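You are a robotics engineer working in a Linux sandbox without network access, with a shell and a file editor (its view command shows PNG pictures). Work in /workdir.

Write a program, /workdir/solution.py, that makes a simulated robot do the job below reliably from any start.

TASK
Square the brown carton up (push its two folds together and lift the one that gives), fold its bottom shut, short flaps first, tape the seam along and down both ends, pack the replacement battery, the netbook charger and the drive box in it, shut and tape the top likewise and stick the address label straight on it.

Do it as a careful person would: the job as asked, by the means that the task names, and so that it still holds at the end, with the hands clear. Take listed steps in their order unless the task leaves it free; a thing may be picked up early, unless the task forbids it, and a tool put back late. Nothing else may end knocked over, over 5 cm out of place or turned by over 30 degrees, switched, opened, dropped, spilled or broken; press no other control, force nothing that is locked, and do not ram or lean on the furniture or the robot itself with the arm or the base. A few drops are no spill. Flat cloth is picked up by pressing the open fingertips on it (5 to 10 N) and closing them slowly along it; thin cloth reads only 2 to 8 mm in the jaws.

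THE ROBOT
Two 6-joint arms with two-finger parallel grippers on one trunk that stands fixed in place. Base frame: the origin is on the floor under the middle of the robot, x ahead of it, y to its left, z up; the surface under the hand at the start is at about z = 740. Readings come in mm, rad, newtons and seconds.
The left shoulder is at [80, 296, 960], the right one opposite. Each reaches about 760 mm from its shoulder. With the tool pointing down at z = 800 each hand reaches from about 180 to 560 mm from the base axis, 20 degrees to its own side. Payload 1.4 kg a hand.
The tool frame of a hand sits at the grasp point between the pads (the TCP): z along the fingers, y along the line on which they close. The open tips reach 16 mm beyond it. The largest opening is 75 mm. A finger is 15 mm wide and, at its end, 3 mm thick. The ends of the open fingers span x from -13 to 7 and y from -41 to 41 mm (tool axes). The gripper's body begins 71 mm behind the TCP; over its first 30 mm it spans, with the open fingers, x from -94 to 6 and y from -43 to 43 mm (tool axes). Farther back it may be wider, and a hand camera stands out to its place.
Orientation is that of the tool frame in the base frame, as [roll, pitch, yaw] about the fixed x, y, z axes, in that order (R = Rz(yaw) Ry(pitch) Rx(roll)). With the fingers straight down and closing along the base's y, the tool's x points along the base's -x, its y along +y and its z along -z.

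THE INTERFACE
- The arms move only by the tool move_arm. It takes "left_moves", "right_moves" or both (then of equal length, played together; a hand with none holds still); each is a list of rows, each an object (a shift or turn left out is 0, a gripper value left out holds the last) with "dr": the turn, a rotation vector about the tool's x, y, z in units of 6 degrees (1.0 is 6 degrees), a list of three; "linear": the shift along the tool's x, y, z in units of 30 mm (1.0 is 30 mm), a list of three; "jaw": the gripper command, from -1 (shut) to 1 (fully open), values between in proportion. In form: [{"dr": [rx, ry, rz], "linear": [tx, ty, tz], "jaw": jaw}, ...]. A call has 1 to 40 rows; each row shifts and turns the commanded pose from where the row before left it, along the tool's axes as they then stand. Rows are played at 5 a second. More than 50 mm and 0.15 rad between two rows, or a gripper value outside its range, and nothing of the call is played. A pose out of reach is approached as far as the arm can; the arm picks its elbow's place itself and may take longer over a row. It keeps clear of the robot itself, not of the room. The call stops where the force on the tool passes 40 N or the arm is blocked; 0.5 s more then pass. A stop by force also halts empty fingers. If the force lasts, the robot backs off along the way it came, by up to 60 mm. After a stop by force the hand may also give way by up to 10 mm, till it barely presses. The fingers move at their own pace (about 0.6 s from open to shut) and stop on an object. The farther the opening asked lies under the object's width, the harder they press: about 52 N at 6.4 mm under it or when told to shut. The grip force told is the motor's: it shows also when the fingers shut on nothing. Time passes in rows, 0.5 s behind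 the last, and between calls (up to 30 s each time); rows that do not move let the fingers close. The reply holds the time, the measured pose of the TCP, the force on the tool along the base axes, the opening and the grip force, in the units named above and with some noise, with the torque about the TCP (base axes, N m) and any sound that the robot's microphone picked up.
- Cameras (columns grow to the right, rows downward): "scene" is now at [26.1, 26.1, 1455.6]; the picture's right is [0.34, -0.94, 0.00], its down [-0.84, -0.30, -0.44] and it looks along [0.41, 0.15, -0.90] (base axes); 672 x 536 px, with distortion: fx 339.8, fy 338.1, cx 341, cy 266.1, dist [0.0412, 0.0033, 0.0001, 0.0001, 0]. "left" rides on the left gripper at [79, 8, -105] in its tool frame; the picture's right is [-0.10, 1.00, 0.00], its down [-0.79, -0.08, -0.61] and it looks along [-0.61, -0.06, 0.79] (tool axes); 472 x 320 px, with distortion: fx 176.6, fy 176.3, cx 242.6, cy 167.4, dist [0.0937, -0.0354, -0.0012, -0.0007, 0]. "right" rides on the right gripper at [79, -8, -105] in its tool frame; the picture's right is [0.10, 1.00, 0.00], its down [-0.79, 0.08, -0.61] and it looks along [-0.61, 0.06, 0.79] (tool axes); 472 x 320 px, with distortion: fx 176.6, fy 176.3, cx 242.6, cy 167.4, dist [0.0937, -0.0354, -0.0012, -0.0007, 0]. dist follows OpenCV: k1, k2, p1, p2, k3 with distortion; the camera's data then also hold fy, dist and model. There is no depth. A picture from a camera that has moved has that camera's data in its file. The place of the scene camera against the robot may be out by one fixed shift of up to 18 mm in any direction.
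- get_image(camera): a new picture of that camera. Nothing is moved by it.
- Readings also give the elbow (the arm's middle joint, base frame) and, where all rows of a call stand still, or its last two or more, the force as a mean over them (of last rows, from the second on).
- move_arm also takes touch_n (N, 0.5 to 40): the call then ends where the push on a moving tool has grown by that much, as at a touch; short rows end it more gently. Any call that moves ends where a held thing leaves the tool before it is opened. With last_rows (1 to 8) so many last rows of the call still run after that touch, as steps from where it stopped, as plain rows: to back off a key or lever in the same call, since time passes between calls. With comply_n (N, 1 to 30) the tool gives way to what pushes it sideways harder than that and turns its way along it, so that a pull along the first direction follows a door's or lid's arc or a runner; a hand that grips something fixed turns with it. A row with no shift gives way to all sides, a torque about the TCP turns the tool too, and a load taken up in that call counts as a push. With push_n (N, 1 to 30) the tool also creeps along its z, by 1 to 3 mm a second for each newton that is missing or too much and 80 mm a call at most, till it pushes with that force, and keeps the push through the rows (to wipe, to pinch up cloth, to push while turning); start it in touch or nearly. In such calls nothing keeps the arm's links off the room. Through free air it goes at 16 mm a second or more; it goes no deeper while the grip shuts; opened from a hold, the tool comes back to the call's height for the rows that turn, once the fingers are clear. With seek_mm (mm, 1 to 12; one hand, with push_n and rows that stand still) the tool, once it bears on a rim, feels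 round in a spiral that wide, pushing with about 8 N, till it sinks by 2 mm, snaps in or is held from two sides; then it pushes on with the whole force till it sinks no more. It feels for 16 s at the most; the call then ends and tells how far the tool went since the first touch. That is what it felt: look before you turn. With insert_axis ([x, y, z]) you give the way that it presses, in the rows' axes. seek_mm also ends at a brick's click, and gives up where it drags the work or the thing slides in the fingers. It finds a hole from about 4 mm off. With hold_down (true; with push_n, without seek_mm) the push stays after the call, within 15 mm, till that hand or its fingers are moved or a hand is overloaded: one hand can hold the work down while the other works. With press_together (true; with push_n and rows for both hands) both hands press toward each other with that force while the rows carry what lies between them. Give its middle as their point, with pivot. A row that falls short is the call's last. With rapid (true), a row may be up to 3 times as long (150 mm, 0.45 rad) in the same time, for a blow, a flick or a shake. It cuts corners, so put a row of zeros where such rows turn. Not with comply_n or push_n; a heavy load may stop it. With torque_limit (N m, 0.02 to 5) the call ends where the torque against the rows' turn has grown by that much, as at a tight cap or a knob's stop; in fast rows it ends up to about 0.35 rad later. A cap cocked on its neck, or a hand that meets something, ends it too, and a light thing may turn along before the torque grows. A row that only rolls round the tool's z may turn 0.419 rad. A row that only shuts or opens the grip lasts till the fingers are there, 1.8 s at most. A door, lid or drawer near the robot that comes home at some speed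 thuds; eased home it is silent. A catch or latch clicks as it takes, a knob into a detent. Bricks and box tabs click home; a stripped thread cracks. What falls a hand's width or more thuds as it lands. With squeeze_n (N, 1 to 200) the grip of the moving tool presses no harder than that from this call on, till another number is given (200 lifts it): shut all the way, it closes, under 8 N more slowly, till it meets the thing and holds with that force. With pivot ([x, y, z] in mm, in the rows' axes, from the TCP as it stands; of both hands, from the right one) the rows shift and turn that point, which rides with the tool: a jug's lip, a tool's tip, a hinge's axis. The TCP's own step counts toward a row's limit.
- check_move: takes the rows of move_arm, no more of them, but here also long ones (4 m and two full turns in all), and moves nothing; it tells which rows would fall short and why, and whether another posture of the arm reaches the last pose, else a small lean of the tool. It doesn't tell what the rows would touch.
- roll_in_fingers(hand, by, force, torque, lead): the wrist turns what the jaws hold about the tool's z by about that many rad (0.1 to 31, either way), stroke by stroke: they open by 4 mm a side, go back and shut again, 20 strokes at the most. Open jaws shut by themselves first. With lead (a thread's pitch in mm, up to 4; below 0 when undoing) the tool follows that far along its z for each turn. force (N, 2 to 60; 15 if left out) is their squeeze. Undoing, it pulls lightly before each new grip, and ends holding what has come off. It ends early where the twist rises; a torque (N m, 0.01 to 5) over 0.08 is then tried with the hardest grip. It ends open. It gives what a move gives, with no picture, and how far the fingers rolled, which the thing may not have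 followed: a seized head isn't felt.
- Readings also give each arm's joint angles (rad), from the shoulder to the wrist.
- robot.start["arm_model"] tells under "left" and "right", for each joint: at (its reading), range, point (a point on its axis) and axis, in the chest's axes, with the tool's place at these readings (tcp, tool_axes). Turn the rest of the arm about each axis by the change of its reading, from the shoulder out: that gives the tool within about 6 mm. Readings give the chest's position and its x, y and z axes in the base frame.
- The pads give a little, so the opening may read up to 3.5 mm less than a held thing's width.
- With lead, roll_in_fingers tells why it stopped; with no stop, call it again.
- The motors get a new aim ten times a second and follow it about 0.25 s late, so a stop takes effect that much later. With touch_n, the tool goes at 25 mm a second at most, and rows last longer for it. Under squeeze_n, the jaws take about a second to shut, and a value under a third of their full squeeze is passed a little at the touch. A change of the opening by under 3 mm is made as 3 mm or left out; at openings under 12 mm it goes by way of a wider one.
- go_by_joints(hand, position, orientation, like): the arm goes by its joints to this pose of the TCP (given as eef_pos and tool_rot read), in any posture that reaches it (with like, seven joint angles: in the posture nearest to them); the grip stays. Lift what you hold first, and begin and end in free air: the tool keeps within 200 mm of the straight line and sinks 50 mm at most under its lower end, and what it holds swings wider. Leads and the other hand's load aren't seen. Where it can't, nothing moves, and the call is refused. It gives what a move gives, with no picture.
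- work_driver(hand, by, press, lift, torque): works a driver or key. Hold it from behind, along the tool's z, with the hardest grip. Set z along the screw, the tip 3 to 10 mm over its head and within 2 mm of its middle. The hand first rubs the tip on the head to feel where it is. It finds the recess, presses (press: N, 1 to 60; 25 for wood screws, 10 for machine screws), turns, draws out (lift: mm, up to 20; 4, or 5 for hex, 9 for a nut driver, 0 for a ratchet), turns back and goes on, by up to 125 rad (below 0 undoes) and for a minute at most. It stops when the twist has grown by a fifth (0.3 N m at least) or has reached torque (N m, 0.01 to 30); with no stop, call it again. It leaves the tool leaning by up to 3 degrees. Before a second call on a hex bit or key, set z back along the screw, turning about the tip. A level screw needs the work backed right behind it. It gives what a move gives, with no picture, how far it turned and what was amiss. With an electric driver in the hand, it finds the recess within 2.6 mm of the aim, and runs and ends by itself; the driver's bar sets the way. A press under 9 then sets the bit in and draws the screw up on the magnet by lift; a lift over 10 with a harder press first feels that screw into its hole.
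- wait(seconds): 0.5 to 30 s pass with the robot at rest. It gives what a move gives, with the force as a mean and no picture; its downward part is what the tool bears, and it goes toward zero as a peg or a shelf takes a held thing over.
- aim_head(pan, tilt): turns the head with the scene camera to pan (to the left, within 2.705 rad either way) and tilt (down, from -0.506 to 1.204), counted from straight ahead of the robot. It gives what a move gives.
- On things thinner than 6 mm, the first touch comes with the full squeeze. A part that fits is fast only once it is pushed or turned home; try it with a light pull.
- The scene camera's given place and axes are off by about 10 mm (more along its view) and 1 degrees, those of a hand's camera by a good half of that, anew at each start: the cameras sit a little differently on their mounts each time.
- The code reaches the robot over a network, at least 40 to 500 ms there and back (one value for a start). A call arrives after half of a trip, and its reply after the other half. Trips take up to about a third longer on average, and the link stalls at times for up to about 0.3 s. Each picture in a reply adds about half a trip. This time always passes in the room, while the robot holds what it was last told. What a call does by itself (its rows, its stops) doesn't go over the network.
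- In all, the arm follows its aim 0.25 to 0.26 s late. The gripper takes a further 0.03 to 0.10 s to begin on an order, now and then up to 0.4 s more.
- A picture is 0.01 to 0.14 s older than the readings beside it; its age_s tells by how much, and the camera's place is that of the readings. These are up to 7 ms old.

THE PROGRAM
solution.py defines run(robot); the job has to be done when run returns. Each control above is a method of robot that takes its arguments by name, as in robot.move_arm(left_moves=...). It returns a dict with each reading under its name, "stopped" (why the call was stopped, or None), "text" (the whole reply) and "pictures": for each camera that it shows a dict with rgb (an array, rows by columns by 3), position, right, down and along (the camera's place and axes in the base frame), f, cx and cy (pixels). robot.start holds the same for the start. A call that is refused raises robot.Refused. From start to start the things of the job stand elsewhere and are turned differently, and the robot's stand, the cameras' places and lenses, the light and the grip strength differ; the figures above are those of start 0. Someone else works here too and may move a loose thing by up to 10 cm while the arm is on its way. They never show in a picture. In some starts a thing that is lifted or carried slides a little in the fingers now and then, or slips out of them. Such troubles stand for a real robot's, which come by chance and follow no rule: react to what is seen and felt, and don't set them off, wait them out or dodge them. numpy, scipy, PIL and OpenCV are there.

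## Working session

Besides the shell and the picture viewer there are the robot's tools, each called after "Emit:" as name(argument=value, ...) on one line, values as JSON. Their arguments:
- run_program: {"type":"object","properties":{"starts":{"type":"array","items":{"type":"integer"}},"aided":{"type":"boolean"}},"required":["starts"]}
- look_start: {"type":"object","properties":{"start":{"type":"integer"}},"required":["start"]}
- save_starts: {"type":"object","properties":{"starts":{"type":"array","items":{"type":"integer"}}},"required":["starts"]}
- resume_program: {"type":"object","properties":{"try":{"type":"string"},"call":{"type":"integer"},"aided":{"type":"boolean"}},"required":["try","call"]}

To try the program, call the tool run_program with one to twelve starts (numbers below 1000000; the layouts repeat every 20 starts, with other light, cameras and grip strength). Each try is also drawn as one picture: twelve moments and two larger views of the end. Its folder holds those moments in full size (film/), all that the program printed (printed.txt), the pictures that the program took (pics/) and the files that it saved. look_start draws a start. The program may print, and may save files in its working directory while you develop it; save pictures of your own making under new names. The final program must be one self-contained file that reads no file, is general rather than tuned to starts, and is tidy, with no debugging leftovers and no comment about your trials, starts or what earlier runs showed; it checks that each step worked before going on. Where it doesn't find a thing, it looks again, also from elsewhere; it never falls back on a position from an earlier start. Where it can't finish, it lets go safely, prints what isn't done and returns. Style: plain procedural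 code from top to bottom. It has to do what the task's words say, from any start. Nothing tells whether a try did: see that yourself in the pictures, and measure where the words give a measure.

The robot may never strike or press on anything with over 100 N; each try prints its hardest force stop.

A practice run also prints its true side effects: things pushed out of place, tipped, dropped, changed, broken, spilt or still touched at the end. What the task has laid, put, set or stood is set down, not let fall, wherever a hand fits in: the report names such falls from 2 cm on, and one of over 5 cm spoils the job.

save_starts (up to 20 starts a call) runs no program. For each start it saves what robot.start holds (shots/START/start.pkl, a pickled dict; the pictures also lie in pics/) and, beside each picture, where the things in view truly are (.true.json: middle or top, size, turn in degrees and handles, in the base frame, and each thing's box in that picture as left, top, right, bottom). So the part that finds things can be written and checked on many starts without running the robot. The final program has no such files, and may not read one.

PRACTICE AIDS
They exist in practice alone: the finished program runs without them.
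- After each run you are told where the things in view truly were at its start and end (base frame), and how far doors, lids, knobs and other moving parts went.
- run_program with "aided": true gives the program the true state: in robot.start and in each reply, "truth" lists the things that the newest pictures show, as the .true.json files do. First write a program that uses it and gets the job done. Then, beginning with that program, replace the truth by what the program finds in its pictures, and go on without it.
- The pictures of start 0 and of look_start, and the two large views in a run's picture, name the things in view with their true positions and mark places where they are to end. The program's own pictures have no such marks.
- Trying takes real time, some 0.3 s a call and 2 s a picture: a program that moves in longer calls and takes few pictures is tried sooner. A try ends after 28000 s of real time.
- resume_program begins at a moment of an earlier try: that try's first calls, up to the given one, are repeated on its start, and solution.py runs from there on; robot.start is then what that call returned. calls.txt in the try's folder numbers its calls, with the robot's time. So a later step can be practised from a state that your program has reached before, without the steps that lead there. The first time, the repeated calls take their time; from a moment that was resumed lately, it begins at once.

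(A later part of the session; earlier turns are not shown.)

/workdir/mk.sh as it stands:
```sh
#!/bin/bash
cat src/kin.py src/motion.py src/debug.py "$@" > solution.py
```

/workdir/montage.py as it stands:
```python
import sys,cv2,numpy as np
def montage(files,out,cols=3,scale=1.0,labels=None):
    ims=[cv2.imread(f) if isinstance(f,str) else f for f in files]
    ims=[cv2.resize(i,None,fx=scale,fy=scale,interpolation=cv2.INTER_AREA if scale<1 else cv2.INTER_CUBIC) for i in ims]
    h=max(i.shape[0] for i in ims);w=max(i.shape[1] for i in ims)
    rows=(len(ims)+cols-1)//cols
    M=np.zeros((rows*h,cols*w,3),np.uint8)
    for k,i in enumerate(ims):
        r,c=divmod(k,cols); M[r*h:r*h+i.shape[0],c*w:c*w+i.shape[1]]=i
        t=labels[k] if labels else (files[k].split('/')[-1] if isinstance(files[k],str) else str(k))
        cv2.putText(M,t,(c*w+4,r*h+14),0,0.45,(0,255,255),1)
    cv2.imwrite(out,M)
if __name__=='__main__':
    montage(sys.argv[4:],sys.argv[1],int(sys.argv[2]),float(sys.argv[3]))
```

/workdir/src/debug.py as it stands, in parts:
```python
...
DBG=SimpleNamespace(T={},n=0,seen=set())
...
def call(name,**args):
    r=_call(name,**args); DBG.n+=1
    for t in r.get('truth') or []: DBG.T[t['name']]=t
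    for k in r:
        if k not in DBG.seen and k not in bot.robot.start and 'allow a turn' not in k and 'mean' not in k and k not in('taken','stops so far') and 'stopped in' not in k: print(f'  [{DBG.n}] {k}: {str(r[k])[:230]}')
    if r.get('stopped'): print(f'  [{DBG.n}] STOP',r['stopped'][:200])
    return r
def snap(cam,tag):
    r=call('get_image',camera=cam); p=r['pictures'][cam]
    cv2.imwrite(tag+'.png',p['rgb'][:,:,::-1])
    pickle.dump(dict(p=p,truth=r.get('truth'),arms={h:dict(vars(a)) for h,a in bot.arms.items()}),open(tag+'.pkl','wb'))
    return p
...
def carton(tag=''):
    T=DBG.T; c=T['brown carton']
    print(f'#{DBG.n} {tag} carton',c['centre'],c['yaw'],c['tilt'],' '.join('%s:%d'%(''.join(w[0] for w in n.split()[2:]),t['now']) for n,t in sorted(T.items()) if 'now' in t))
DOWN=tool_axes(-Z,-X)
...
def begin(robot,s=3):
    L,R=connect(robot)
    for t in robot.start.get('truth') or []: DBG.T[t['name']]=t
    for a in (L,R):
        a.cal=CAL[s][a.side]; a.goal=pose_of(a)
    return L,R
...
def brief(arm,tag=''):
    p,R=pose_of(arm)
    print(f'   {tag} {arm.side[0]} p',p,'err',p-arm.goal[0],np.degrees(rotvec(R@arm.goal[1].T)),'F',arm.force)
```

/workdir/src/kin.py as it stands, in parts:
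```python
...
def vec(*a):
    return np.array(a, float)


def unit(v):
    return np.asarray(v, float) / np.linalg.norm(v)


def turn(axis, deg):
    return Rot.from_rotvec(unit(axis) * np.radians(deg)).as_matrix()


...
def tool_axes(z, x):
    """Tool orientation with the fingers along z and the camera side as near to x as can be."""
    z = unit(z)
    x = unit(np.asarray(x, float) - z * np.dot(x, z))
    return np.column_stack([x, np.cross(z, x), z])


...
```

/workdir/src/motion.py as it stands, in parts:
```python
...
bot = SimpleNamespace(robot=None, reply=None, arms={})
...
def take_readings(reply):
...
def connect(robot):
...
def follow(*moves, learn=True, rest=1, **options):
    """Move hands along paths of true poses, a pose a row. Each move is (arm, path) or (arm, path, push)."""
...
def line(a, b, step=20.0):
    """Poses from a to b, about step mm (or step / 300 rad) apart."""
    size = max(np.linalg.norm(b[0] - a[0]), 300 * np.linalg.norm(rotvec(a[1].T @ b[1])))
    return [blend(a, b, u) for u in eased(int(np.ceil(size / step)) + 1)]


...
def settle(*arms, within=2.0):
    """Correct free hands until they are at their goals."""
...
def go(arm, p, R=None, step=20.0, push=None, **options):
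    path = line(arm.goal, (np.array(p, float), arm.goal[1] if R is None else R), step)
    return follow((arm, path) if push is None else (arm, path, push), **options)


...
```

```bash
cd /workdir && python3 montage.py tmp/m.png 2 1.5 runs/009_start3/r0.png runs/009_start3/l0.png runs/009_start3/s1.png runs/008_start3/film/08*.png; python3 -c "
import json,glob
for f in glob.glob('shots/3/pics/*scene*.true.json'):
    d=json.load(open(f))
    for t in d['things']: print(t)
"; cat runs/008_start3/printed.txt
```

```text
{'name': 'brown carton', 'centre': [420.0, -30.0, 742.0], 'size': [220.0, 91.0, 4.0], 'yaw': -90.0, 'tilt': 0, 'foot_top_z': [740.0, 743.0]}
{'name': 'replacement battery', 'centre': [490.0, 289.0, 749.0], 'size': [188.0, 46.0, 18.0], 'yaw': -27.0, 'tilt': 0, 'foot_top_z': [740.0, 758.0], 'box': [210, 257, 268, 306]}
{'name': 'brown carton inside', 'top': [380.0, -30.0, 813.0], 'size': [208.0, 128.0], 'yaw': -90.0}
{'name': 'netbook charger', 'centre': [488.0, 151.0, 754.0], 'size': [92.0, 40.0, 28.0], 'yaw': -9.0, 'tilt': 0, 'foot_top_z': [740.0, 768.0], 'box': [282, 258, 306, 293]}
{'name': 'drive box', 'centre': [614.0, 28.0, 751.0], 'size': [100.0, 56.0, 22.0], 'yaw': 123.0, 'tilt': 0, 'foot_top_z': [740.0, 762.0], 'box': [323, 225, 363, 257]}
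{'name': 'address label', 'centre': [650.0, -190.0, 815.0], 'size': [76.0, 114.0, 0.0], 'yaw': -90.0, 'tilt': 0, 'foot_top_z': [814.0, 816.0]}
{'name': 'brown carton back bottom flap', 'centre': [339.0, -170.0, 751.0], 'handles': [[311.0, -206.0, 751.0]], 'moves': 'turns', 'axis': [0.0, -1.0, 0.0], 'pivot': [374.0, -170.0, 751.0], 'now': 0.0, 'shut_open': [90.0, 0.0], 'box': [376, 319, 471, 352]}
{'name': 'brown carton front bottom flap', 'centre': [339.0, -30.0, 742.0], 'handles': [[311.0, 6.0, 742.0]], 'moves': 'turns', 'axis': [0.0, 1.0, 0.0], 'pivot': [374.0, -30.0, 742.0], 'now': 0.0, 'shut_open': [90.0, 0.0], 'box': [317, 320, 409, 350]}
{'name': 'brown carton back wall', 'centre': [420.0, -170.0, 751.0], 'moves': 'turns', 'axis': [-1.0, 0.0, 0.0], 'pivot': [420.0, -280.0, 749.0], 'now': 178.0, 'shut_open': [90.0, 0.0], 'box': [374, 286, 467, 324]}
{'name': 'brown carton left bottom flap', 'centre': [343.0, 10.0, 748.0], 'handles': [[315.0, -12.0, 749.0]], 'moves': 'turns', 'axis': [0.0, -1.0, 0.03], 'pivot': [378.0, 10.0, 748.0], 'now': 0.0, 'shut_open': [90.0, 0.0], 'box': [317, 315, 375, 345]}
{'name': 'brown carton left wall', 'centre': [420.0, 10.0, 748.0], 'moves': 'turns', 'axis': [-1.0, 0.0, 0.0], 'pivot': [420.0, -60.0, 749.0], 'now': 2.0, 'shut_open': [90.0, 0.0], 'box': [317, 286, 375, 318]}
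{'name': 'brown carton back top flap', 'centre': [501.0, -170.0, 751.0], 'handles': [[529.0, -170.0, 751.0]], 'moves': 'turns', 'axis': [0.0, 1.0, 0.0], 'pivot': [466.0, -170.0, 751.0], 'now': 0.0, 'shut_open': [90.0, 0.0], 'box': [375, 264, 423, 288]}
{'name': 'brown carton front top flap', 'centre': [501.0, -30.0, 742.0], 'handles': [[529.0, -30.0, 742.0]], 'moves': 'turns', 'axis': [0.0, -1.0, 0.0], 'pivot': [466.0, -30.0, 742.0], 'now': 0.0, 'shut_open': [90.0, 0.0], 'box': [334, 264, 376, 287]}
{'name': 'brown carton left top flap', 'centre': [497.0, 10.0, 748.0], 'handles': [[525.0, 10.0, 748.0]], 'moves': 'turns', 'axis': [0.0, 1.0, -0.03], 'pivot': [462.0, 10.0, 748.0], 'now': 0.0, 'shut_open': [90.0, 0.0], 'box': [322, 264, 373, 287]}
{'name': 'red tape gun', 'centre': [464.0, -406.0, 769.0], 'size': [307.0, 125.0, 58.0], 'yaw': 10.0, 'tilt': 0, 'foot_top_z': [740.0, 798.0], 'handles': [[375.0, -439.0, 769.0]], 'box': [479, 245, 559, 350]}
{'name': 'label feeder', 'centre': [676.0, -190.0, 777.0], 'size': [120.0, 118.0, 75.0], 'yaw': -90.0, 'tilt': 0, 'foot_top_z': [740.0, 815.0], 'box': [396, 217, 410, 236]}
  [3] taken: 
#3  carton [420.0, -30.0, 742.0] -90.0 0 bbf:0 btf:0 bw:178 fbf:0 ftf:0 lbf:0 ltf:0 lw:2
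#9  l p [408.1  97.1 759.2] err [ 3.1 -0.9  3.2] [-0.6 -1.1 -0.1] F [-0.9  0.8  4.3] w 0.0 bias [ 0.   0.5 -0.5  0.6  0.  -0.1]
#9  r p [ 423.  -297.7  757.8] err [3.  0.3 1.8] [ 0.1 -0.5 -0.8] F [0.3 0.1 2.8] w 0.0 bias [ 0.   0.3 -0.2  0.8  0.1 -0.7]
  [10] taken: 
  [11] taken: 
#12  l p [407.3  94.3 759.5] err [2.3 4.3 3.5] [0.3 0.3 0.6] F [-3.9  3.3  4.2] w 0.0 bias [ 0.   0.5 -0.5  0.6  0.  -0.1]
#12  r p [ 420.4 -290.6  756.4] err [ 0.4 -0.6  0.4] [ 0.  -0.1  0.3] F [ 2.9 -1.2 -0.4] w 0.0 bias [ 0.   0.3 -0.2  0.8  0.1 -0.7]
#12 push8 carton [420.0, -30.0, 742.0] -90.0 0 bbf:0 btf:0 bw:178 fbf:0 ftf:0 lbf:0 ltf:0 lw:2 rbf:0 rw:2
#13  l p [408.7  90.1 759.9] err [3.7 6.1 3.9] [0.3 0.2 0.5] F [-6.6  6.   5.5] w 0.0 bias [ 0.   0.5 -0.5  0.6  0.  -0.1]
#13  r p [ 419.2 -286.7  754.2] err [-0.8 -2.7 -1.8] [-0.6  0.2  0.4] F [ 5.9 -3.1 -1. ] w 0.0 bias [ 0.   0.3 -0.2  0.8  0.1 -0.7]
#13 push14 carton [420.0, -28.0, 742.0] -90.0 0 bbf:0 btf:0 bw:178 fbf:0 ftf:0 lbf:0 ltf:0 lw:2 rbf:0 rw:2
#14  l p [408.1  90.3 759.7] err [3.1 6.3 3.7] [0.3 0.3 0.5] F [2.  3.7 7.9] w 0.0 bias [ 0.   0.5 -0.5  0.6  0.  -0.1]
#14  r p [ 418.8 -285.6  752.7] err [-1.2 -7.6 -3.3] [-0.7  0.1  0.2] F [ 3.7 -5.  -1. ] w 0.0 bias [ 0.   0.3 -0.2  0.8  0.1 -0.7]
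#14 push20 carton [420.0, -28.0, 743.0] -90.0 1 bbf:0 btf:0 bw:178 fbf:0 ftf:0 lbf:0 ltf:0 lw:2 rbf:0 rw:2
#15  l p [408.1  90.3 759.7] err [3.1 6.3 3.7] [0.3 0.3 0.5] F [1.8 4.4 8. ] w 0.0 bias [ 0.   0.5 -0.5  0.6  0.  -0.1]
#15  r p [ 419.4 -284.8  752.9] err [ -0.6 -12.8  -3.1] [-1.5  0.1  0.2] F [ 6.7 -6.2 -0.8] w 0.0 bias [ 0.   0.3 -0.2  0.8  0.1 -0.7]
#15 push26 carton [420.0, -28.0, 743.0] -90.0 1 bbf:0 btf:0 bw:178 fbf:0 ftf:0 lbf:0 ltf:0 lw:2 rbf:0 rw:2
#16 th6 carton [420.0, -28.0, 744.0] -90.0 0 bbf:0 btf:0 bw:178 fbf:0 ftf:0 lbf:0 ltf:0 lw:2 rbf:0 rw:2
#17 th10 carton [420.0, -28.0, 747.0] -91.0 1 bbf:0 btf:0 bw:178 fbf:0 ftf:0 lbf:0 ltf:0 lw:2 rbf:0 rw:2
#18 th16 carton [420.0, -28.0, 751.0] -90.0 3 bbf:0 btf:0 bw:178 fbf:0 ftf:0 lbf:0 ltf:0 lw:2 rbf:0 rw:2
#18  r p [ 418.1 -284.3  778.3] err [ -1.9 -17.7 -10.3] [-4.5  0.2  1.3] F [-0.2 -5.  -4.6] w 0.0 bias [ 0.   0.3 -0.2  0.8  0.1 -0.7]
#18  l p [407.9  90.4 759.6] err [2.9 6.4 3.6] [0.3 0.3 0.5] F [1.5 4.2 8.3] w 0.0 bias [ 0.   0.5 -0.5  0.6  0.  -0.1]
  [19] taken: 
#20 th24 carton [421.0, -27.0, 756.0] -90.0 6 bbf:0 btf:0 bw:178 fbf:0 ftf:0 lbf:0 ltf:0 lw:2 rbf:0 rw:2
#21 th35 carton [421.0, -26.0, 763.0] -90.0 10 bbf:0 btf:0 bw:178 fbf:0 ftf:0 lbf:0 ltf:0 lw:2 rbf:0 rw:2
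#22 th50 carton [423.0, -24.0, 769.0] -89.0 13 bbf:0 btf:0 bw:178 fbf:0 ftf:0 lbf:0 ltf:0 lw:2 rbf:0 rw:2
#22  r p [ 425.6 -272.   836.7] err [  5.6 -52.9 -17.1] [-11.   -2.3  -0.6] F [  4.8 -16.    1.3] w 0.0 bias [ 0.   0.3 -0.2  0.8  0.1 -0.7]
#22  l p [408.   90.5 759.5] err [3.  6.5 3.5] [0.3 0.3 0.5] F [1.2 5.5 8.2] w 0.0 bias [ 0.   0.5 -0.5  0.6  0.  -0.1]
  [23] taken: 
#24 th65 carton [431.0, -22.0, 772.0] -85.0 15 bbf:0 btf:0 bw:178 fbf:0 ftf:0 lbf:0 ltf:0 lw:2 rbf:0 rw:2
#25 th80 carton [442.0, -16.0, 772.0] -78.0 15 bbf:0 btf:0 bw:178 fbf:0 ftf:0 lbf:0 ltf:0 lw:2 rbf:0 rw:2
#26 th90 carton [450.0, -10.0, 773.0] -73.0 15 bbf:0 btf:0 bw:178 fbf:0 ftf:0 lbf:0 ltf:0 lw:2 rbf:0 rw:2
#26  r p [ 509.4 -239.3  848. ] err [  89.4 -107.3  -25.5] [-20.7 -19.8  -9.8] F [  9.2 -25.5   5.7] w 0.0 bias [ 0.   0.3 -0.2  0.8  0.1 -0.7]
#26  l p [406.6  97.9 759.8] err [ 1.6 13.9  3.8] [1.1 1.3 1.4] F [ 1.6  9.  11.5] w 0.0 bias [ 0.   0.5 -0.5  0.6  0.  -0.1]
  [27] taken: 
  [28] stops so far: 1
  [28] stopped in row 7 (right hand): the arm was blocked (hand on something outside); the commanded pose is now the measured one
  [28] STOP stopped in row 7 (right hand): the arm was blocked (hand on something outside); the commanded pose is now the measured one
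#28 th100 carton [459.0, -2.0, 778.0] -67.0 18 bbf:0 btf:0 bw:178 fbf:0 ftf:0 lbf:0 ltf:0 lw:2 rbf:0 rw:2
#28  r p [ 543.  -229.7  862.2] err [0. 0. 0.] [0. 0. 0.] F [ 0.5 -1.2 -0.6] w 0.0 bias [0. 0. 0. 0. 0. 0.]
#28  l p [406.3 101.5 760.3] err [ 1.3 17.5  4.3] [1.5 1.7 1.7] F [0.3 2.2 2. ] w 0.0 bias [ 0.   0.5 -0.5  0.6  0.  -0.1]
  [29] taken: 
  [30] stops so far: 1
#30 off carton [455.0, -6.0, 768.0] -70.0 13 bbf:0 btf:0 bw:178 fbf:0 ftf:0 lbf:0 ltf:0 lw:2 rbf:0 rw:2
  [31] stops so far: 1
#31 later carton [455.0, -6.0, 769.0] -70.0 13 bbf:0 btf:0 bw:178 fbf:0 ftf:0 lbf:0 ltf:0 lw:2 rbf:0 rw:2
  [32] taken: 
  [33] taken: 
```

View /workdir/tmp/m.png

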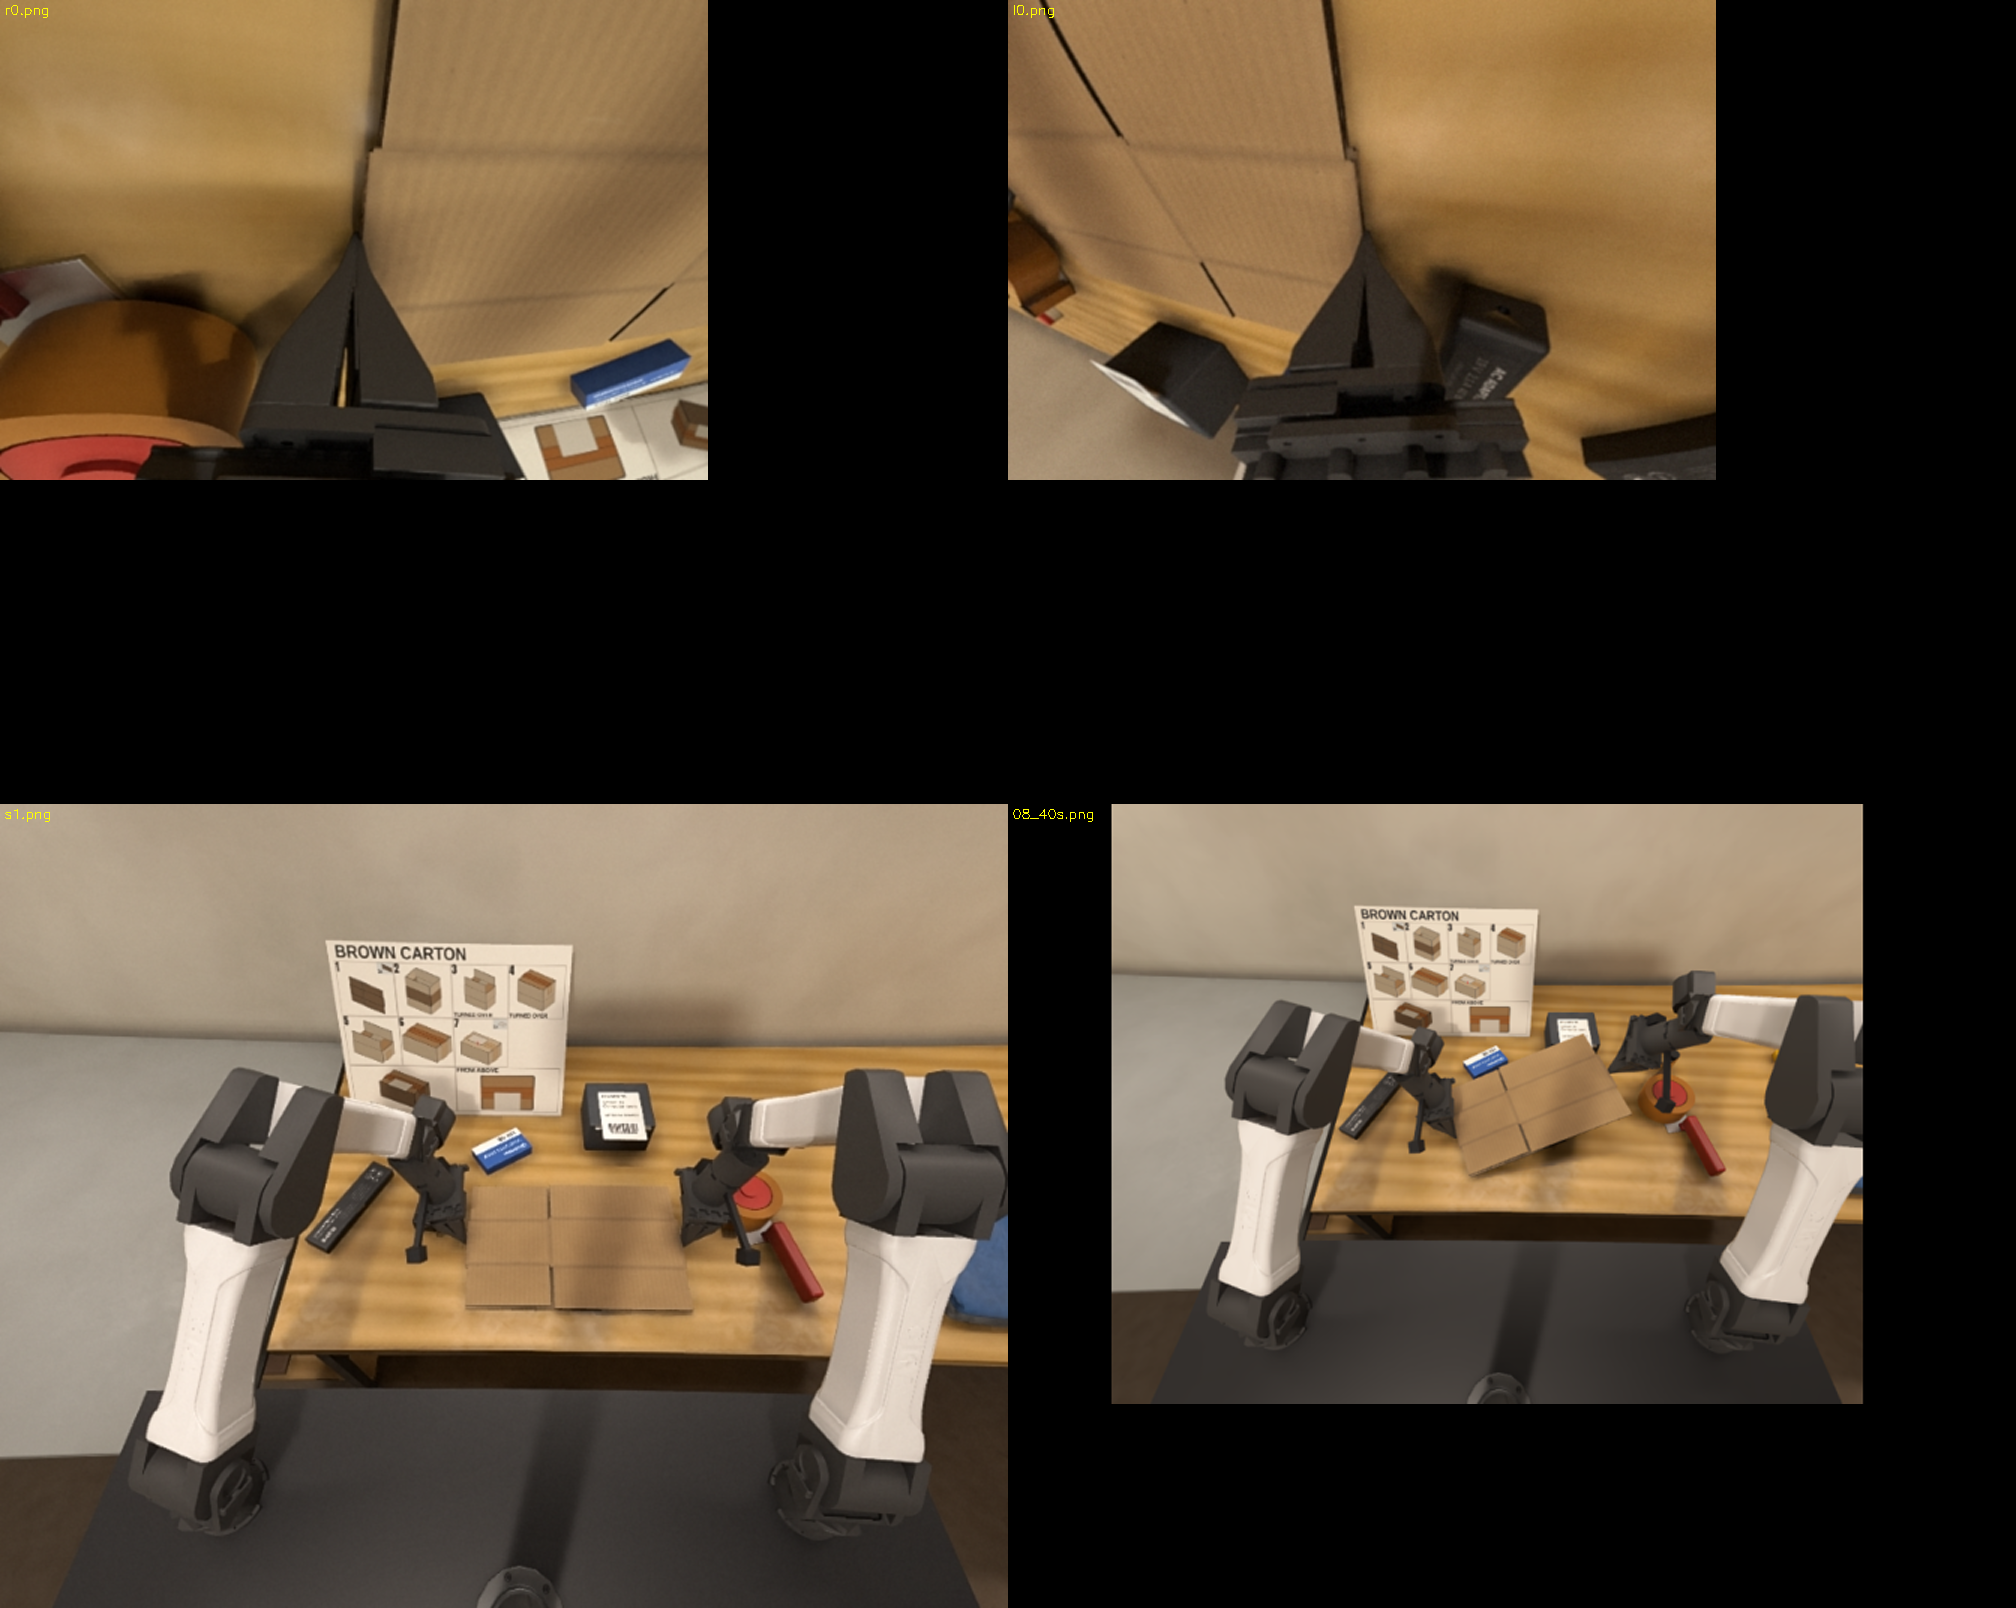

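```bash
cd /workdir && python3 -c "
import cv2,numpy as np
a=cv2.imread('runs/009_start3/r0.png')[70:180,205:285]; b=cv2.imread('runs/009_start3/l0.png')[70:180,195:275]
import glob
print(glob.glob('runs/008_start3/*.png'))
c=cv2.imread('runs/008_start3/l0.png')[60:170,185:265]; d=cv2.imread('runs/008_start3/r0.png')[60:170,215:295]
m=np.hstack([a,b,c,d]); cv2.imwrite('tmp/m.png',cv2.resize(m,None,fx=4,fy=4,interpolation=cv2.INTER_CUBIC))"
```

```text
['runs/008_start3/s_end.png', 'runs/008_start3/s0.png', 'runs/008_start3/s_th50.png', 'runs/008_start3/s_th90.png', 'runs/008_start3/r_end.png', 'runs/008_start3/s1.png', 'runs/008_start3/s_th100.png', 'runs/008_start3/r0.png', 'runs/008_start3/s_th16.png', 'runs/008_start3/film.png'][ WARN:0@0.033] global loadsave.cpp:275 findDecoder imread_('runs/008_start3/l0.png'): can't open/read file: check file path/integrity
Traceback (most recent call last):
  File "<string>", line 6, in <module>
    c=cv2.imread('runs/008_start3/l0.png')[60:170,185:265]; d=cv2.imread('runs/008_start3/r0.png')[60:170,215:295]
      ~~~~~~~~~~~~~~~~~~~~~~~~~~~~~~~~~~~~^^^^^^^^^^^^^^^^
TypeError: 'NoneType' object is not subscriptable
```

View /workdir/tmp/m.png

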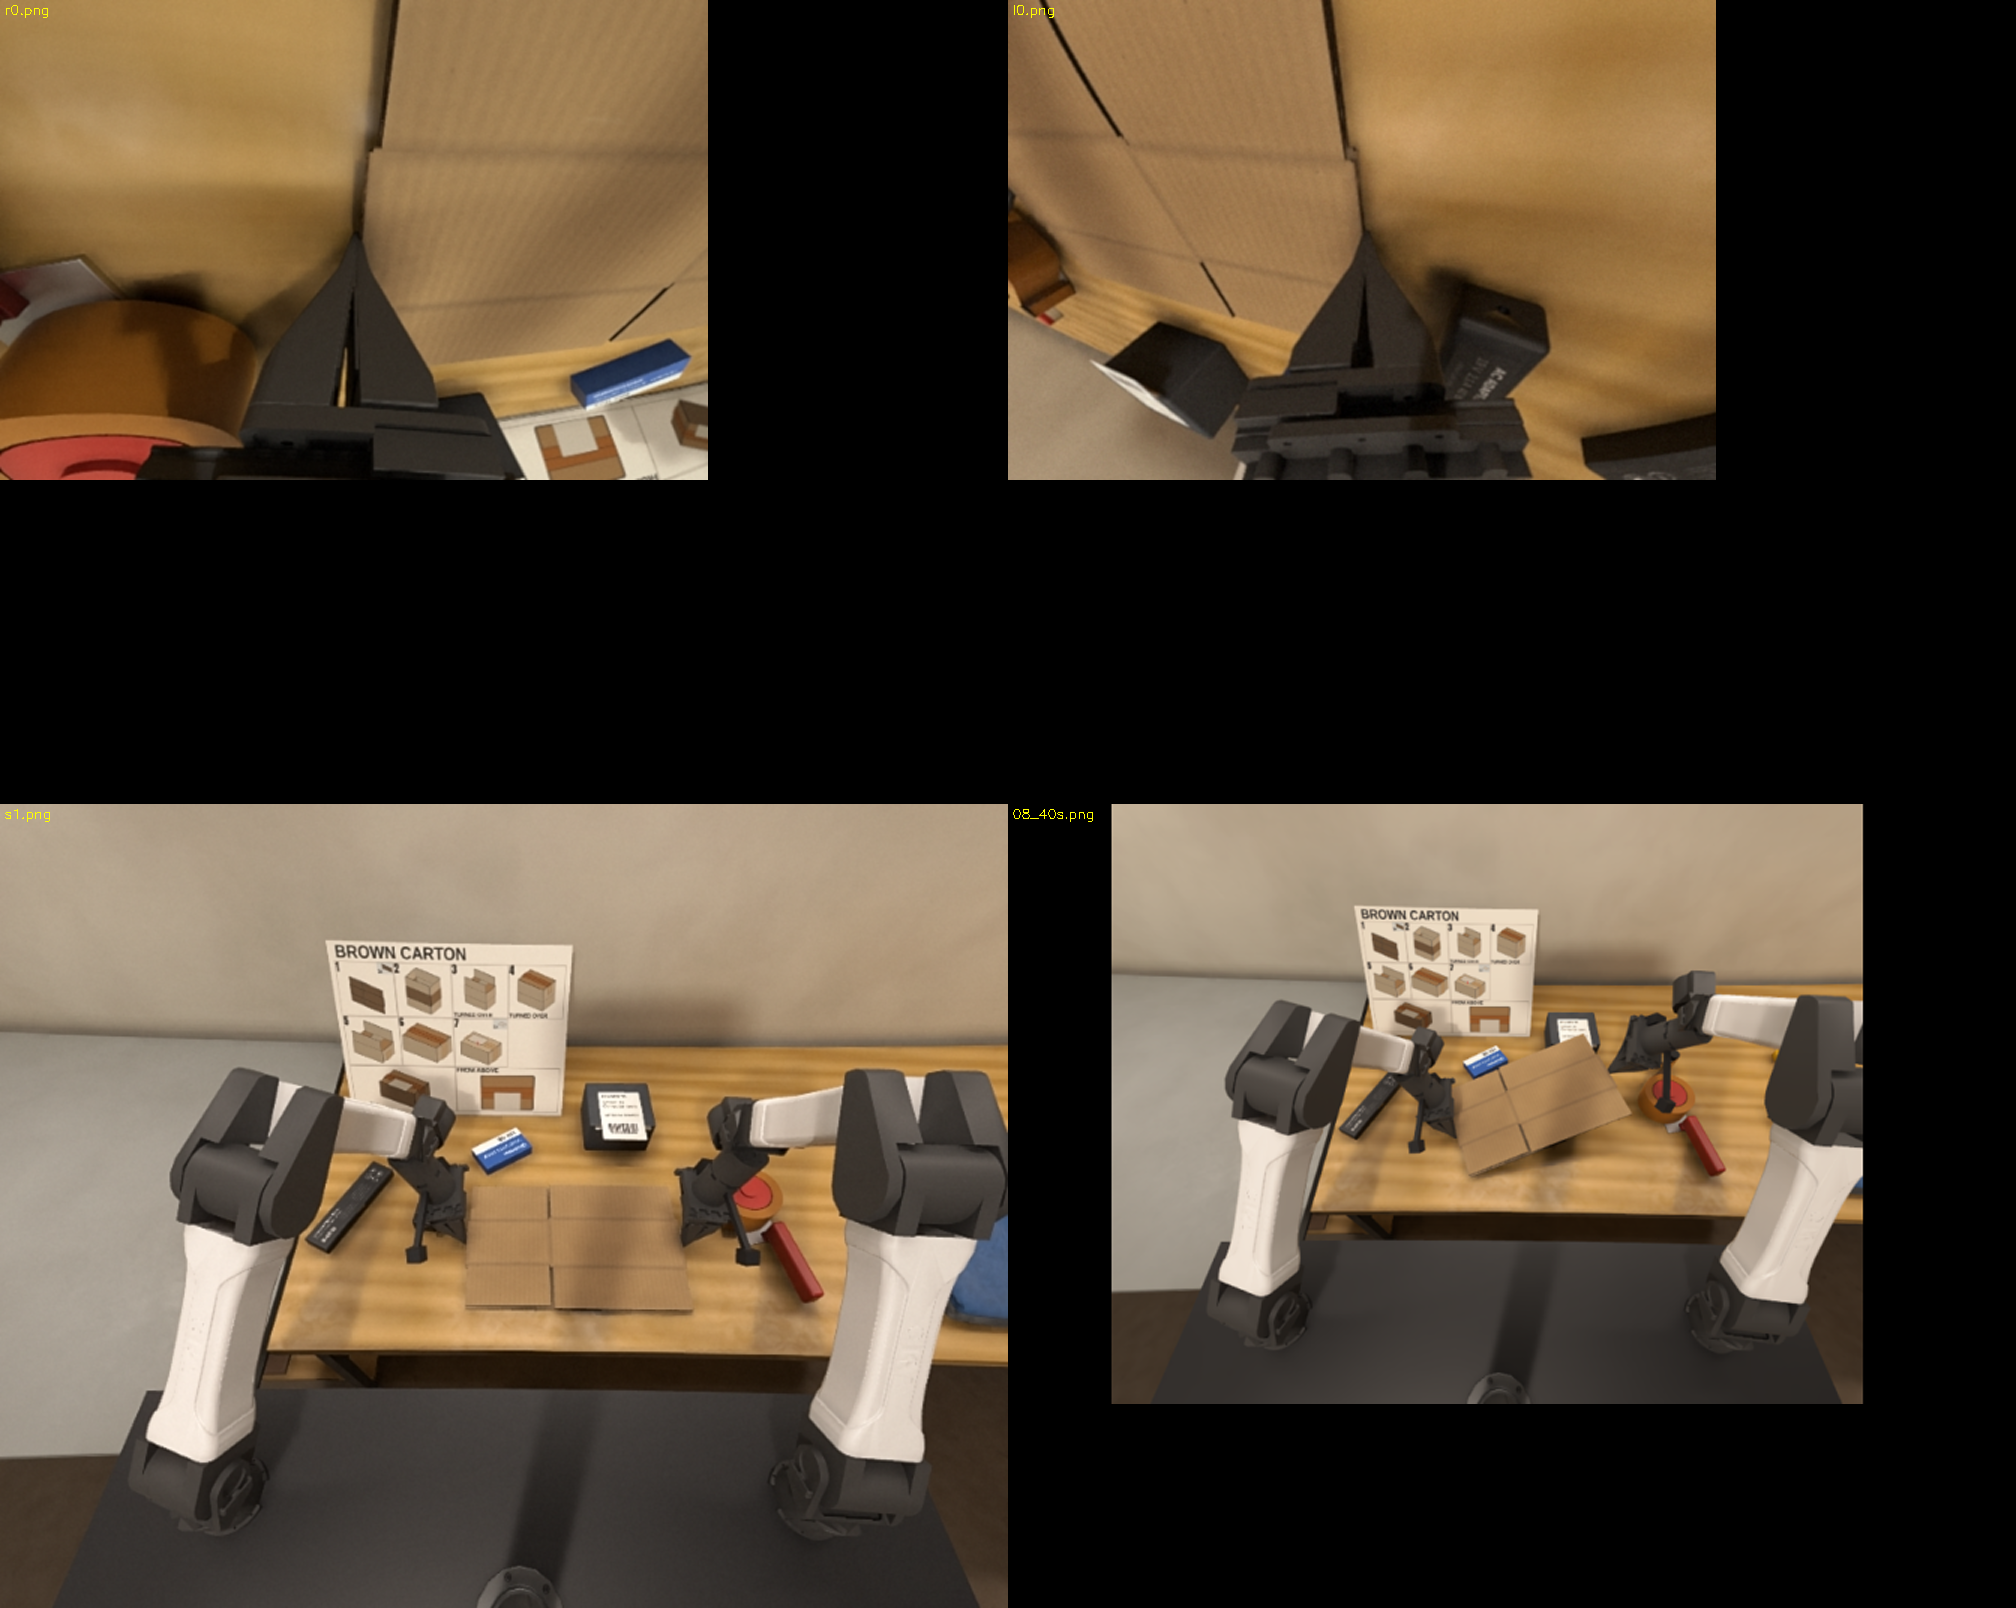

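```bash
cd /workdir && rm tmp/m.png; python3 -c "
import cv2,numpy as np
a=cv2.imread('runs/009_start3/r0.png')[80:170,215:275]; b=cv2.imread('runs/009_start3/l0.png')[80:170,205:265]
d=cv2.imread('runs/008_start3/r0.png')[60:150,225:285]
m=np.hstack([a,b,d]); cv2.imwrite('tmp/m.png',cv2.resize(m,None,fx=5,fy=5,interpolation=cv2.INTER_CUBIC))"
```

```text
(no output)
```

View /workdir/tmp/m.png

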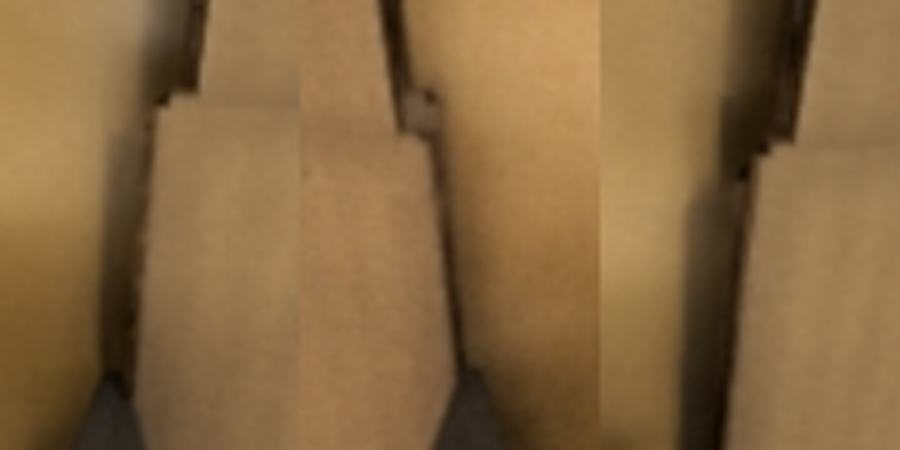

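```bash
cd /workdir && cat > exp/e8.py <<'EOF'
def frame():
    c=DBG.T['brown carton']; a=np.radians(c['yaw'])
    u=vec(np.cos(a),np.sin(a),0)   # from left fold to right fold
    return np.array(c['centre'])*vec(1,1,0),u,np.cross(Z,u)
def ang(): return DBG.T['brown carton left wall']['now']
def run(robot):
    L,R=begin(robot)
    L.cal[8]-=4; R.cal[8]+=2.5
    follow((L,line(L.goal,(vec(300,400,950),DOWN))),(R,line(R.goal,(vec(330,-330,950),DOWN))))
    call('aim_head',pan=0,tilt=1.0); snap('scene','s0')
    L.jaw=R.jaw=0
    for k,(tl,tr) in enumerate(((28,8),(28,28),(8,28),(8,8))):
        c,u,w=frame()
        D=tool_axes(-Z,-w)
        RL=turn(w,-tl)@D; RR=turn(w,tr)@D
        tipl=c-u*113+Z*742; tipr=c+u*253+Z*743.5
        pl=tipl-RL[:,2]*16+RL[:,0]*3; pr=tipr-RR[:,2]*16+RR[:,0]*3
        follow((L,line(L.goal,(pl+Z*40-u*8,RL)),0*Z),(R,line(R.goal,(pr+Z*40+u*8,RR)),0*Z)); settle(L,R)
        follow((L,line(L.goal,(pl-u*6,RL),8)),(R,line(R.goal,(pr+u*6,RR),8))); settle(L,R)
        f=26
        follow((L,line(L.goal,(pl,RL),3)+[(pl,RL)]*4,u*8),(R,line(R.goal,(pr,RR),3)+[(pr,RR)]*4,-u*8),learn=False)
        follow((L,[(pl,RL)]*4,u*f),(R,[(pr,RR)]*4,-u*f),learn=False); brief(L);brief(R); carton('push %d %d'%(tl,tr))
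        for dz in (8,16,26):
            go(R,pr+Z*dz,step=3,learn=False); carton('lift%d'%dz)
        brief(L);brief(R)
        if ang()>5: break
        go(R,pr,step=3,learn=False)
        follow((L,[(pl,RL)]*4,0*Z),(R,[(pr,RR)]*4,0*Z),learn=False)
        follow((L,line(L.goal,(pl-u*10,RL),8)),(R,line(R.goal,(pr+u*10,RR),8)))
        follow((L,line(L.goal,(pl+Z*40-u*8,RL))),(R,line(R.goal,(pr+Z*40+u*8,RR))))
    snap('scene','s2'); snap('right','r1')
EOF
./mk.sh exp/e8.py
```

```text
(no output)
```

Emit:
run_program(starts=[3], aided=true)

```text
start 3: the program ran to its end; ended at 30 s after 20 calls; force stops 0; side effects: spares carton is still touched; spares carton right is still touched; spares carton left is still touched; picture: runs/010_start3/film.png
truly, at the start (base frame, mm): brown carton middle [420.0, -30.0, 742.0], turned -90.0 degrees; replacement battery middle [490.0, 289.0, 749.0], turned -27.0 degrees; brown carton inside top [380.0, -30.0, 813.0], turned -90.0 degrees; netbook charger middle [488.0, 151.0, 754.0], turned -9.0 degrees; drive box middle [614.0, 28.0, 751.0], turned 123.0 degrees; address label middle [650.0, -190.0, 815.0], turned -90.0 degrees; brown carton back bottom flap middle [339.0, -170.0, 751.0], turned to 0.0 degrees (shut 90.0, open 0.0); brown carton front bottom flap middle [339.0, -30.0, 742.0], turned to 0.0 degrees (shut 90.0, open 0.0); brown carton back wall middle [420.0, -170.0, 751.0], turned to 178.0 degrees (shut 90.0, open 0.0); brown carton left bottom flap middle [343.0, 10.0, 748.0], turned to 0.0 degrees (shut 90.0, open 0.0); brown carton left wall middle [420.0, 10.0, 748.0], turned to 2.0 degrees (shut 90.0, open 0.0); brown carton back top flap middle [501.0, -170.0,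 751.0], turned to 0.0 degrees (shut 90.0, open 0.0); brown carton front top flap middle [501.0, -30.0, 742.0], turned to 0.0 degrees (shut 90.0, open 0.0); brown carton left top flap middle [497.0, 10.0, 748.0], turned to 0.0 degrees (shut 90.0, open 0.0); red tape gun middle [464.0, -406.0, 769.0], turned 10.0 degrees; label feeder middle [676.0, -190.0, 777.0], turned -90.0 degrees
truly, at the end (base frame, mm): brown carton middle [420.0, -32.0, 742.0], turned -92.0 degrees; replacement battery middle [490.0, 289.0, 749.0], turned -27.0 degrees; brown carton inside top [381.0, -31.0, 813.0], turned -92.0 degrees; netbook charger middle [488.0, 151.0, 754.0], turned -9.0 degrees; drive box middle [614.0, 28.0, 751.0], turned 123.0 degrees; address label middle [650.0, -190.0, 815.0], turned -90.0 degrees; brown carton left wall middle [422.0, 11.0, 763.0], turned to 14.4 degrees (shut 90.0, open 0.0); brown carton right wall middle [415.0, -210.0, 759.0], turned to 14.4 degrees (shut 90.0, open 0.0); brown carton left bottom flap middle [344.0, 13.0, 763.0], turned to 0.0 degrees (shut 90.0, open 0.0); brown carton right bottom flap middle [337.0, -208.0, 759.0], turned to -0.0 degrees (shut 90.0, open 0.0); brown carton left top flap middle [499.0, 8.0, 763.0], turned to 0.0 degrees (shut 90.0, open 0.0); brown carton back wall middle [416.0, -168.0, 781.0], turned to 165.6 degrees (shut 90.0, open 0.0); brown carton back bottom flap middle [335.0, -165.0, 781.0], turned to 0.0 degrees (shut 90.0, open 0.0); red tape gun middle [464.0, -406.0, 769.0], turned 10.0 degrees; brown carton back top flap middle [497.0, -170.0, 781.0], turned to 0.0 degrees (shut 90.0, open 0.0); brown carton front bottom flap middle [339.0, -29.0, 742.0], turned to 0.0 degrees (shut 90.0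, open 0.0)
truly, parts that move: brown carton back bottom flap turns from 90 (shut) to 0 (open) degrees: 0 at the start, 0 to 0 on the way, 0 at the end; brown carton front bottom flap turns from 90 (shut) to 0 (open) degrees: 0 at the start, 0 to 0 on the way, 0 at the end; brown carton back wall turns from 90 (shut) to 0 (open) degrees: 178 at the start, 165.6 to 178 on the way, 165.6 at the end; brown carton left bottom flap turns from 90 (shut) to 0 (open) degrees: 0 at the start, 0 to 0 on the way, 0 at the end; brown carton left wall turns from 90 (shut) to 0 (open) degrees: 2 at the start, 2 to 14.4 on the way, 14.4 at the end; brown carton back top flap turns from 90 (shut) to 0 (open) degrees: 0 at the start, 0 to 0 on the way, 0 at the end; brown carton front top flap turns from 90 (shut) to 0 (open) degrees: 0 at the start, 0 to 0 on the way, 0 at the end; brown carton left top flap turns from 90 (shut) to 0 (open) degrees: 0 at the start, 0 to 0 on the way, 0 at the end
    l p [417.8  84.1 759.8] err [ 0.8 -6.5  3.7] [-1.5 -0.5 -0.5] F [-2.5 26.9  1.7]
    r p [ 412.3 -275.8  759.8] err [-4.7  9.4  0.4] [2.2 0.7 0.7] F [ -3.9 -24.   -0.1]
#15 push 28 8 carton [420.0, -29.0, 742.0] -90.0 0 bbf:0 btf:0 bw:177 fbf:0 ftf:0 lbf:0 ltf:0 lw:2
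#16 lift8 carton [419.0, -29.0, 742.0] -91.0 0 bbf:0 btf:0 bw:174 fbf:0 ftf:0 lbf:0 ltf:0 lw:5
#17 lift16 carton [419.0, -30.0, 742.0] -91.0 0 bbf:0 btf:0 bw:170 fbf:0 ftf:0 lbf:0 ltf:0 lw:9
#18 lift26 carton [420.0, -32.0, 742.0] -92.0 0 bbf:0 btf:0 bw:165 fbf:0 ftf:0 lbf:0 ltf:0 lw:14
    l p [421.1  81.2 759.6] err [ 4.1 -9.3  3.5] [-1.8 -1.4 -0.6] F [-2.2 24.8  1.3]
    r p [ 408.7 -276.1  789.8] err [-8.3  9.1  4.5] [2.2 1.6 0.2] F [ -0.9 -21.9  -0.1]
```

```bash
cd /workdir && head -5 runs/010_start3/calls.txt && tail -3 runs/010_start3/calls.txt
cat >> src/debug.py <<'EOF'
import os,copy
def checkpoint(name,**extra):
    pickle.dump(dict(arms={h:dict(vars(a)) for h,a in bot.arms.items()},T=DBG.T,n=DBG.n,extra=extra),open(f'ck_{name}.pkl','wb'))
    print(f'== checkpoint {name} call {DBG.n}')
def restore(robot,path):
    L,R=connect(robot); d=pickle.load(open('/workdir/runs/'+path+'.pkl','rb'))
    for a in (L,R): vars(a).update(d['arms'][a.side])
    DBG.T=d['T']; DBG.n=d['n']; take_readings(robot.start)
    return L,R,d['extra']
def frame():
    c=DBG.T['brown carton']; a=np.radians(c['yaw'])
    u=vec(np.cos(a),np.sin(a),0)   # from left fold to right fold
    return np.array(c['centre'])*vec(1,1,0),u,np.cross(Z,u)
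def ang(): return DBG.T['brown carton left wall']['now']
def tip(p,R,at=(-3,0,16)): return (p-R@vec(*at),R)
EOF
cat > exp/e9.py <<'EOF'
def run(robot):
    L,R=begin(robot)
    L.cal[8]-=4; R.cal[8]+=2.5
    follow((L,line(L.goal,(vec(300,400,950),DOWN))),(R,line(R.goal,(vec(330,-330,950),DOWN))))
    call('aim_head',pan=0,tilt=1.0); snap('scene','s0')
    L.jaw=R.jaw=0
    c,u,w=frame()
    D=tool_axes(-Z,-w)
    RL=turn(w,-32)@D; RR=turn(w,8)@D
    pl=tip(c-u*113+Z*742,RL)[0]; pr=tip(c+u*253+Z*742.5,RR)[0]
    follow((L,line(L.goal,(pl+Z*40-u*8,RL)),0*Z),(R,line(R.goal,(pr+Z*40+u*8,RR)),0*Z)); settle(L,R)
    follow((L,line(L.goal,(pl-u*6,RL),8)),(R,line(R.goal,(pr+u*6,RR),8))); settle(L,R)
    f=18
    follow((L,line(L.goal,(pl,RL),3)+[(pl,RL)]*4,u*8),(R,line(R.goal,(pr,RR),3)+[(pr,RR)]*4,-u*8),learn=False)
    follow((L,[(pl,RL)]*4,u*f),(R,[(pr,RR)]*4,-u*f),learn=False); brief(L);brief(R); carton('push')
    go(R,pr+Z*12,step=3,learn=False); carton('lift')
    for f in (20,22,24,26):
        if ang()>4: break
        follow((L,[L.goal]*4,u*f),(R,[R.goal]*4,-u*f),learn=False); carton('push %d'%f)
    A=c+u*110+Z*743; F=c-u*110+Z*743
    def arc(th):
        h=A+140*(u*np.cos(np.radians(th))+Z*np.sin(np.radians(th)))
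        Rr=turn(w,8-th*0.22)@D
        return tip(h,Rr,(-3,4.5*np.sign(-u@Rr[:,1]),9)), unit(F-h)
    last=7
    for th,f in ((15,14),(25,8),(45,6),(70,6),(90,6),(100,6)):
        path=[arc(t)[0] for t in np.arange(last+2.5,th+.1,2.5)]; last=th
        d=arc(th)[1]
        follow((L,[L.goal]*len(path),u*f*(-d@u)),(R,path,d*f),learn=False); carton('th%d'%th); brief(R); brief(L)
    snap('scene','s1'); snap('right','r1'); snap('left','l1')
    checkpoint('a')
    path=[arc(t)[0] for t in np.arange(97,80,-2.5)]
    follow((L,[L.goal]*len(path),0*u),(R,path,0*u),learn=False); carton('back')
    go(R,R.goal[0]+u*60+Z*20); carton('off')
    call('wait',seconds=10); snap('scene','s2'); carton('10s')
    call('wait',seconds=30); snap('scene','s3'); carton('40s')
EOF
./mk.sh exp/e9.py
```

```text
1 3.4 s move_arm
2 4.5 s aim_head
3 4.5 s get_image
4 9.1 s move_arm
5 10.3 s move_arm
18 29.5 s move_arm
19 29.6 s get_image
20 29.6 s get_image
```

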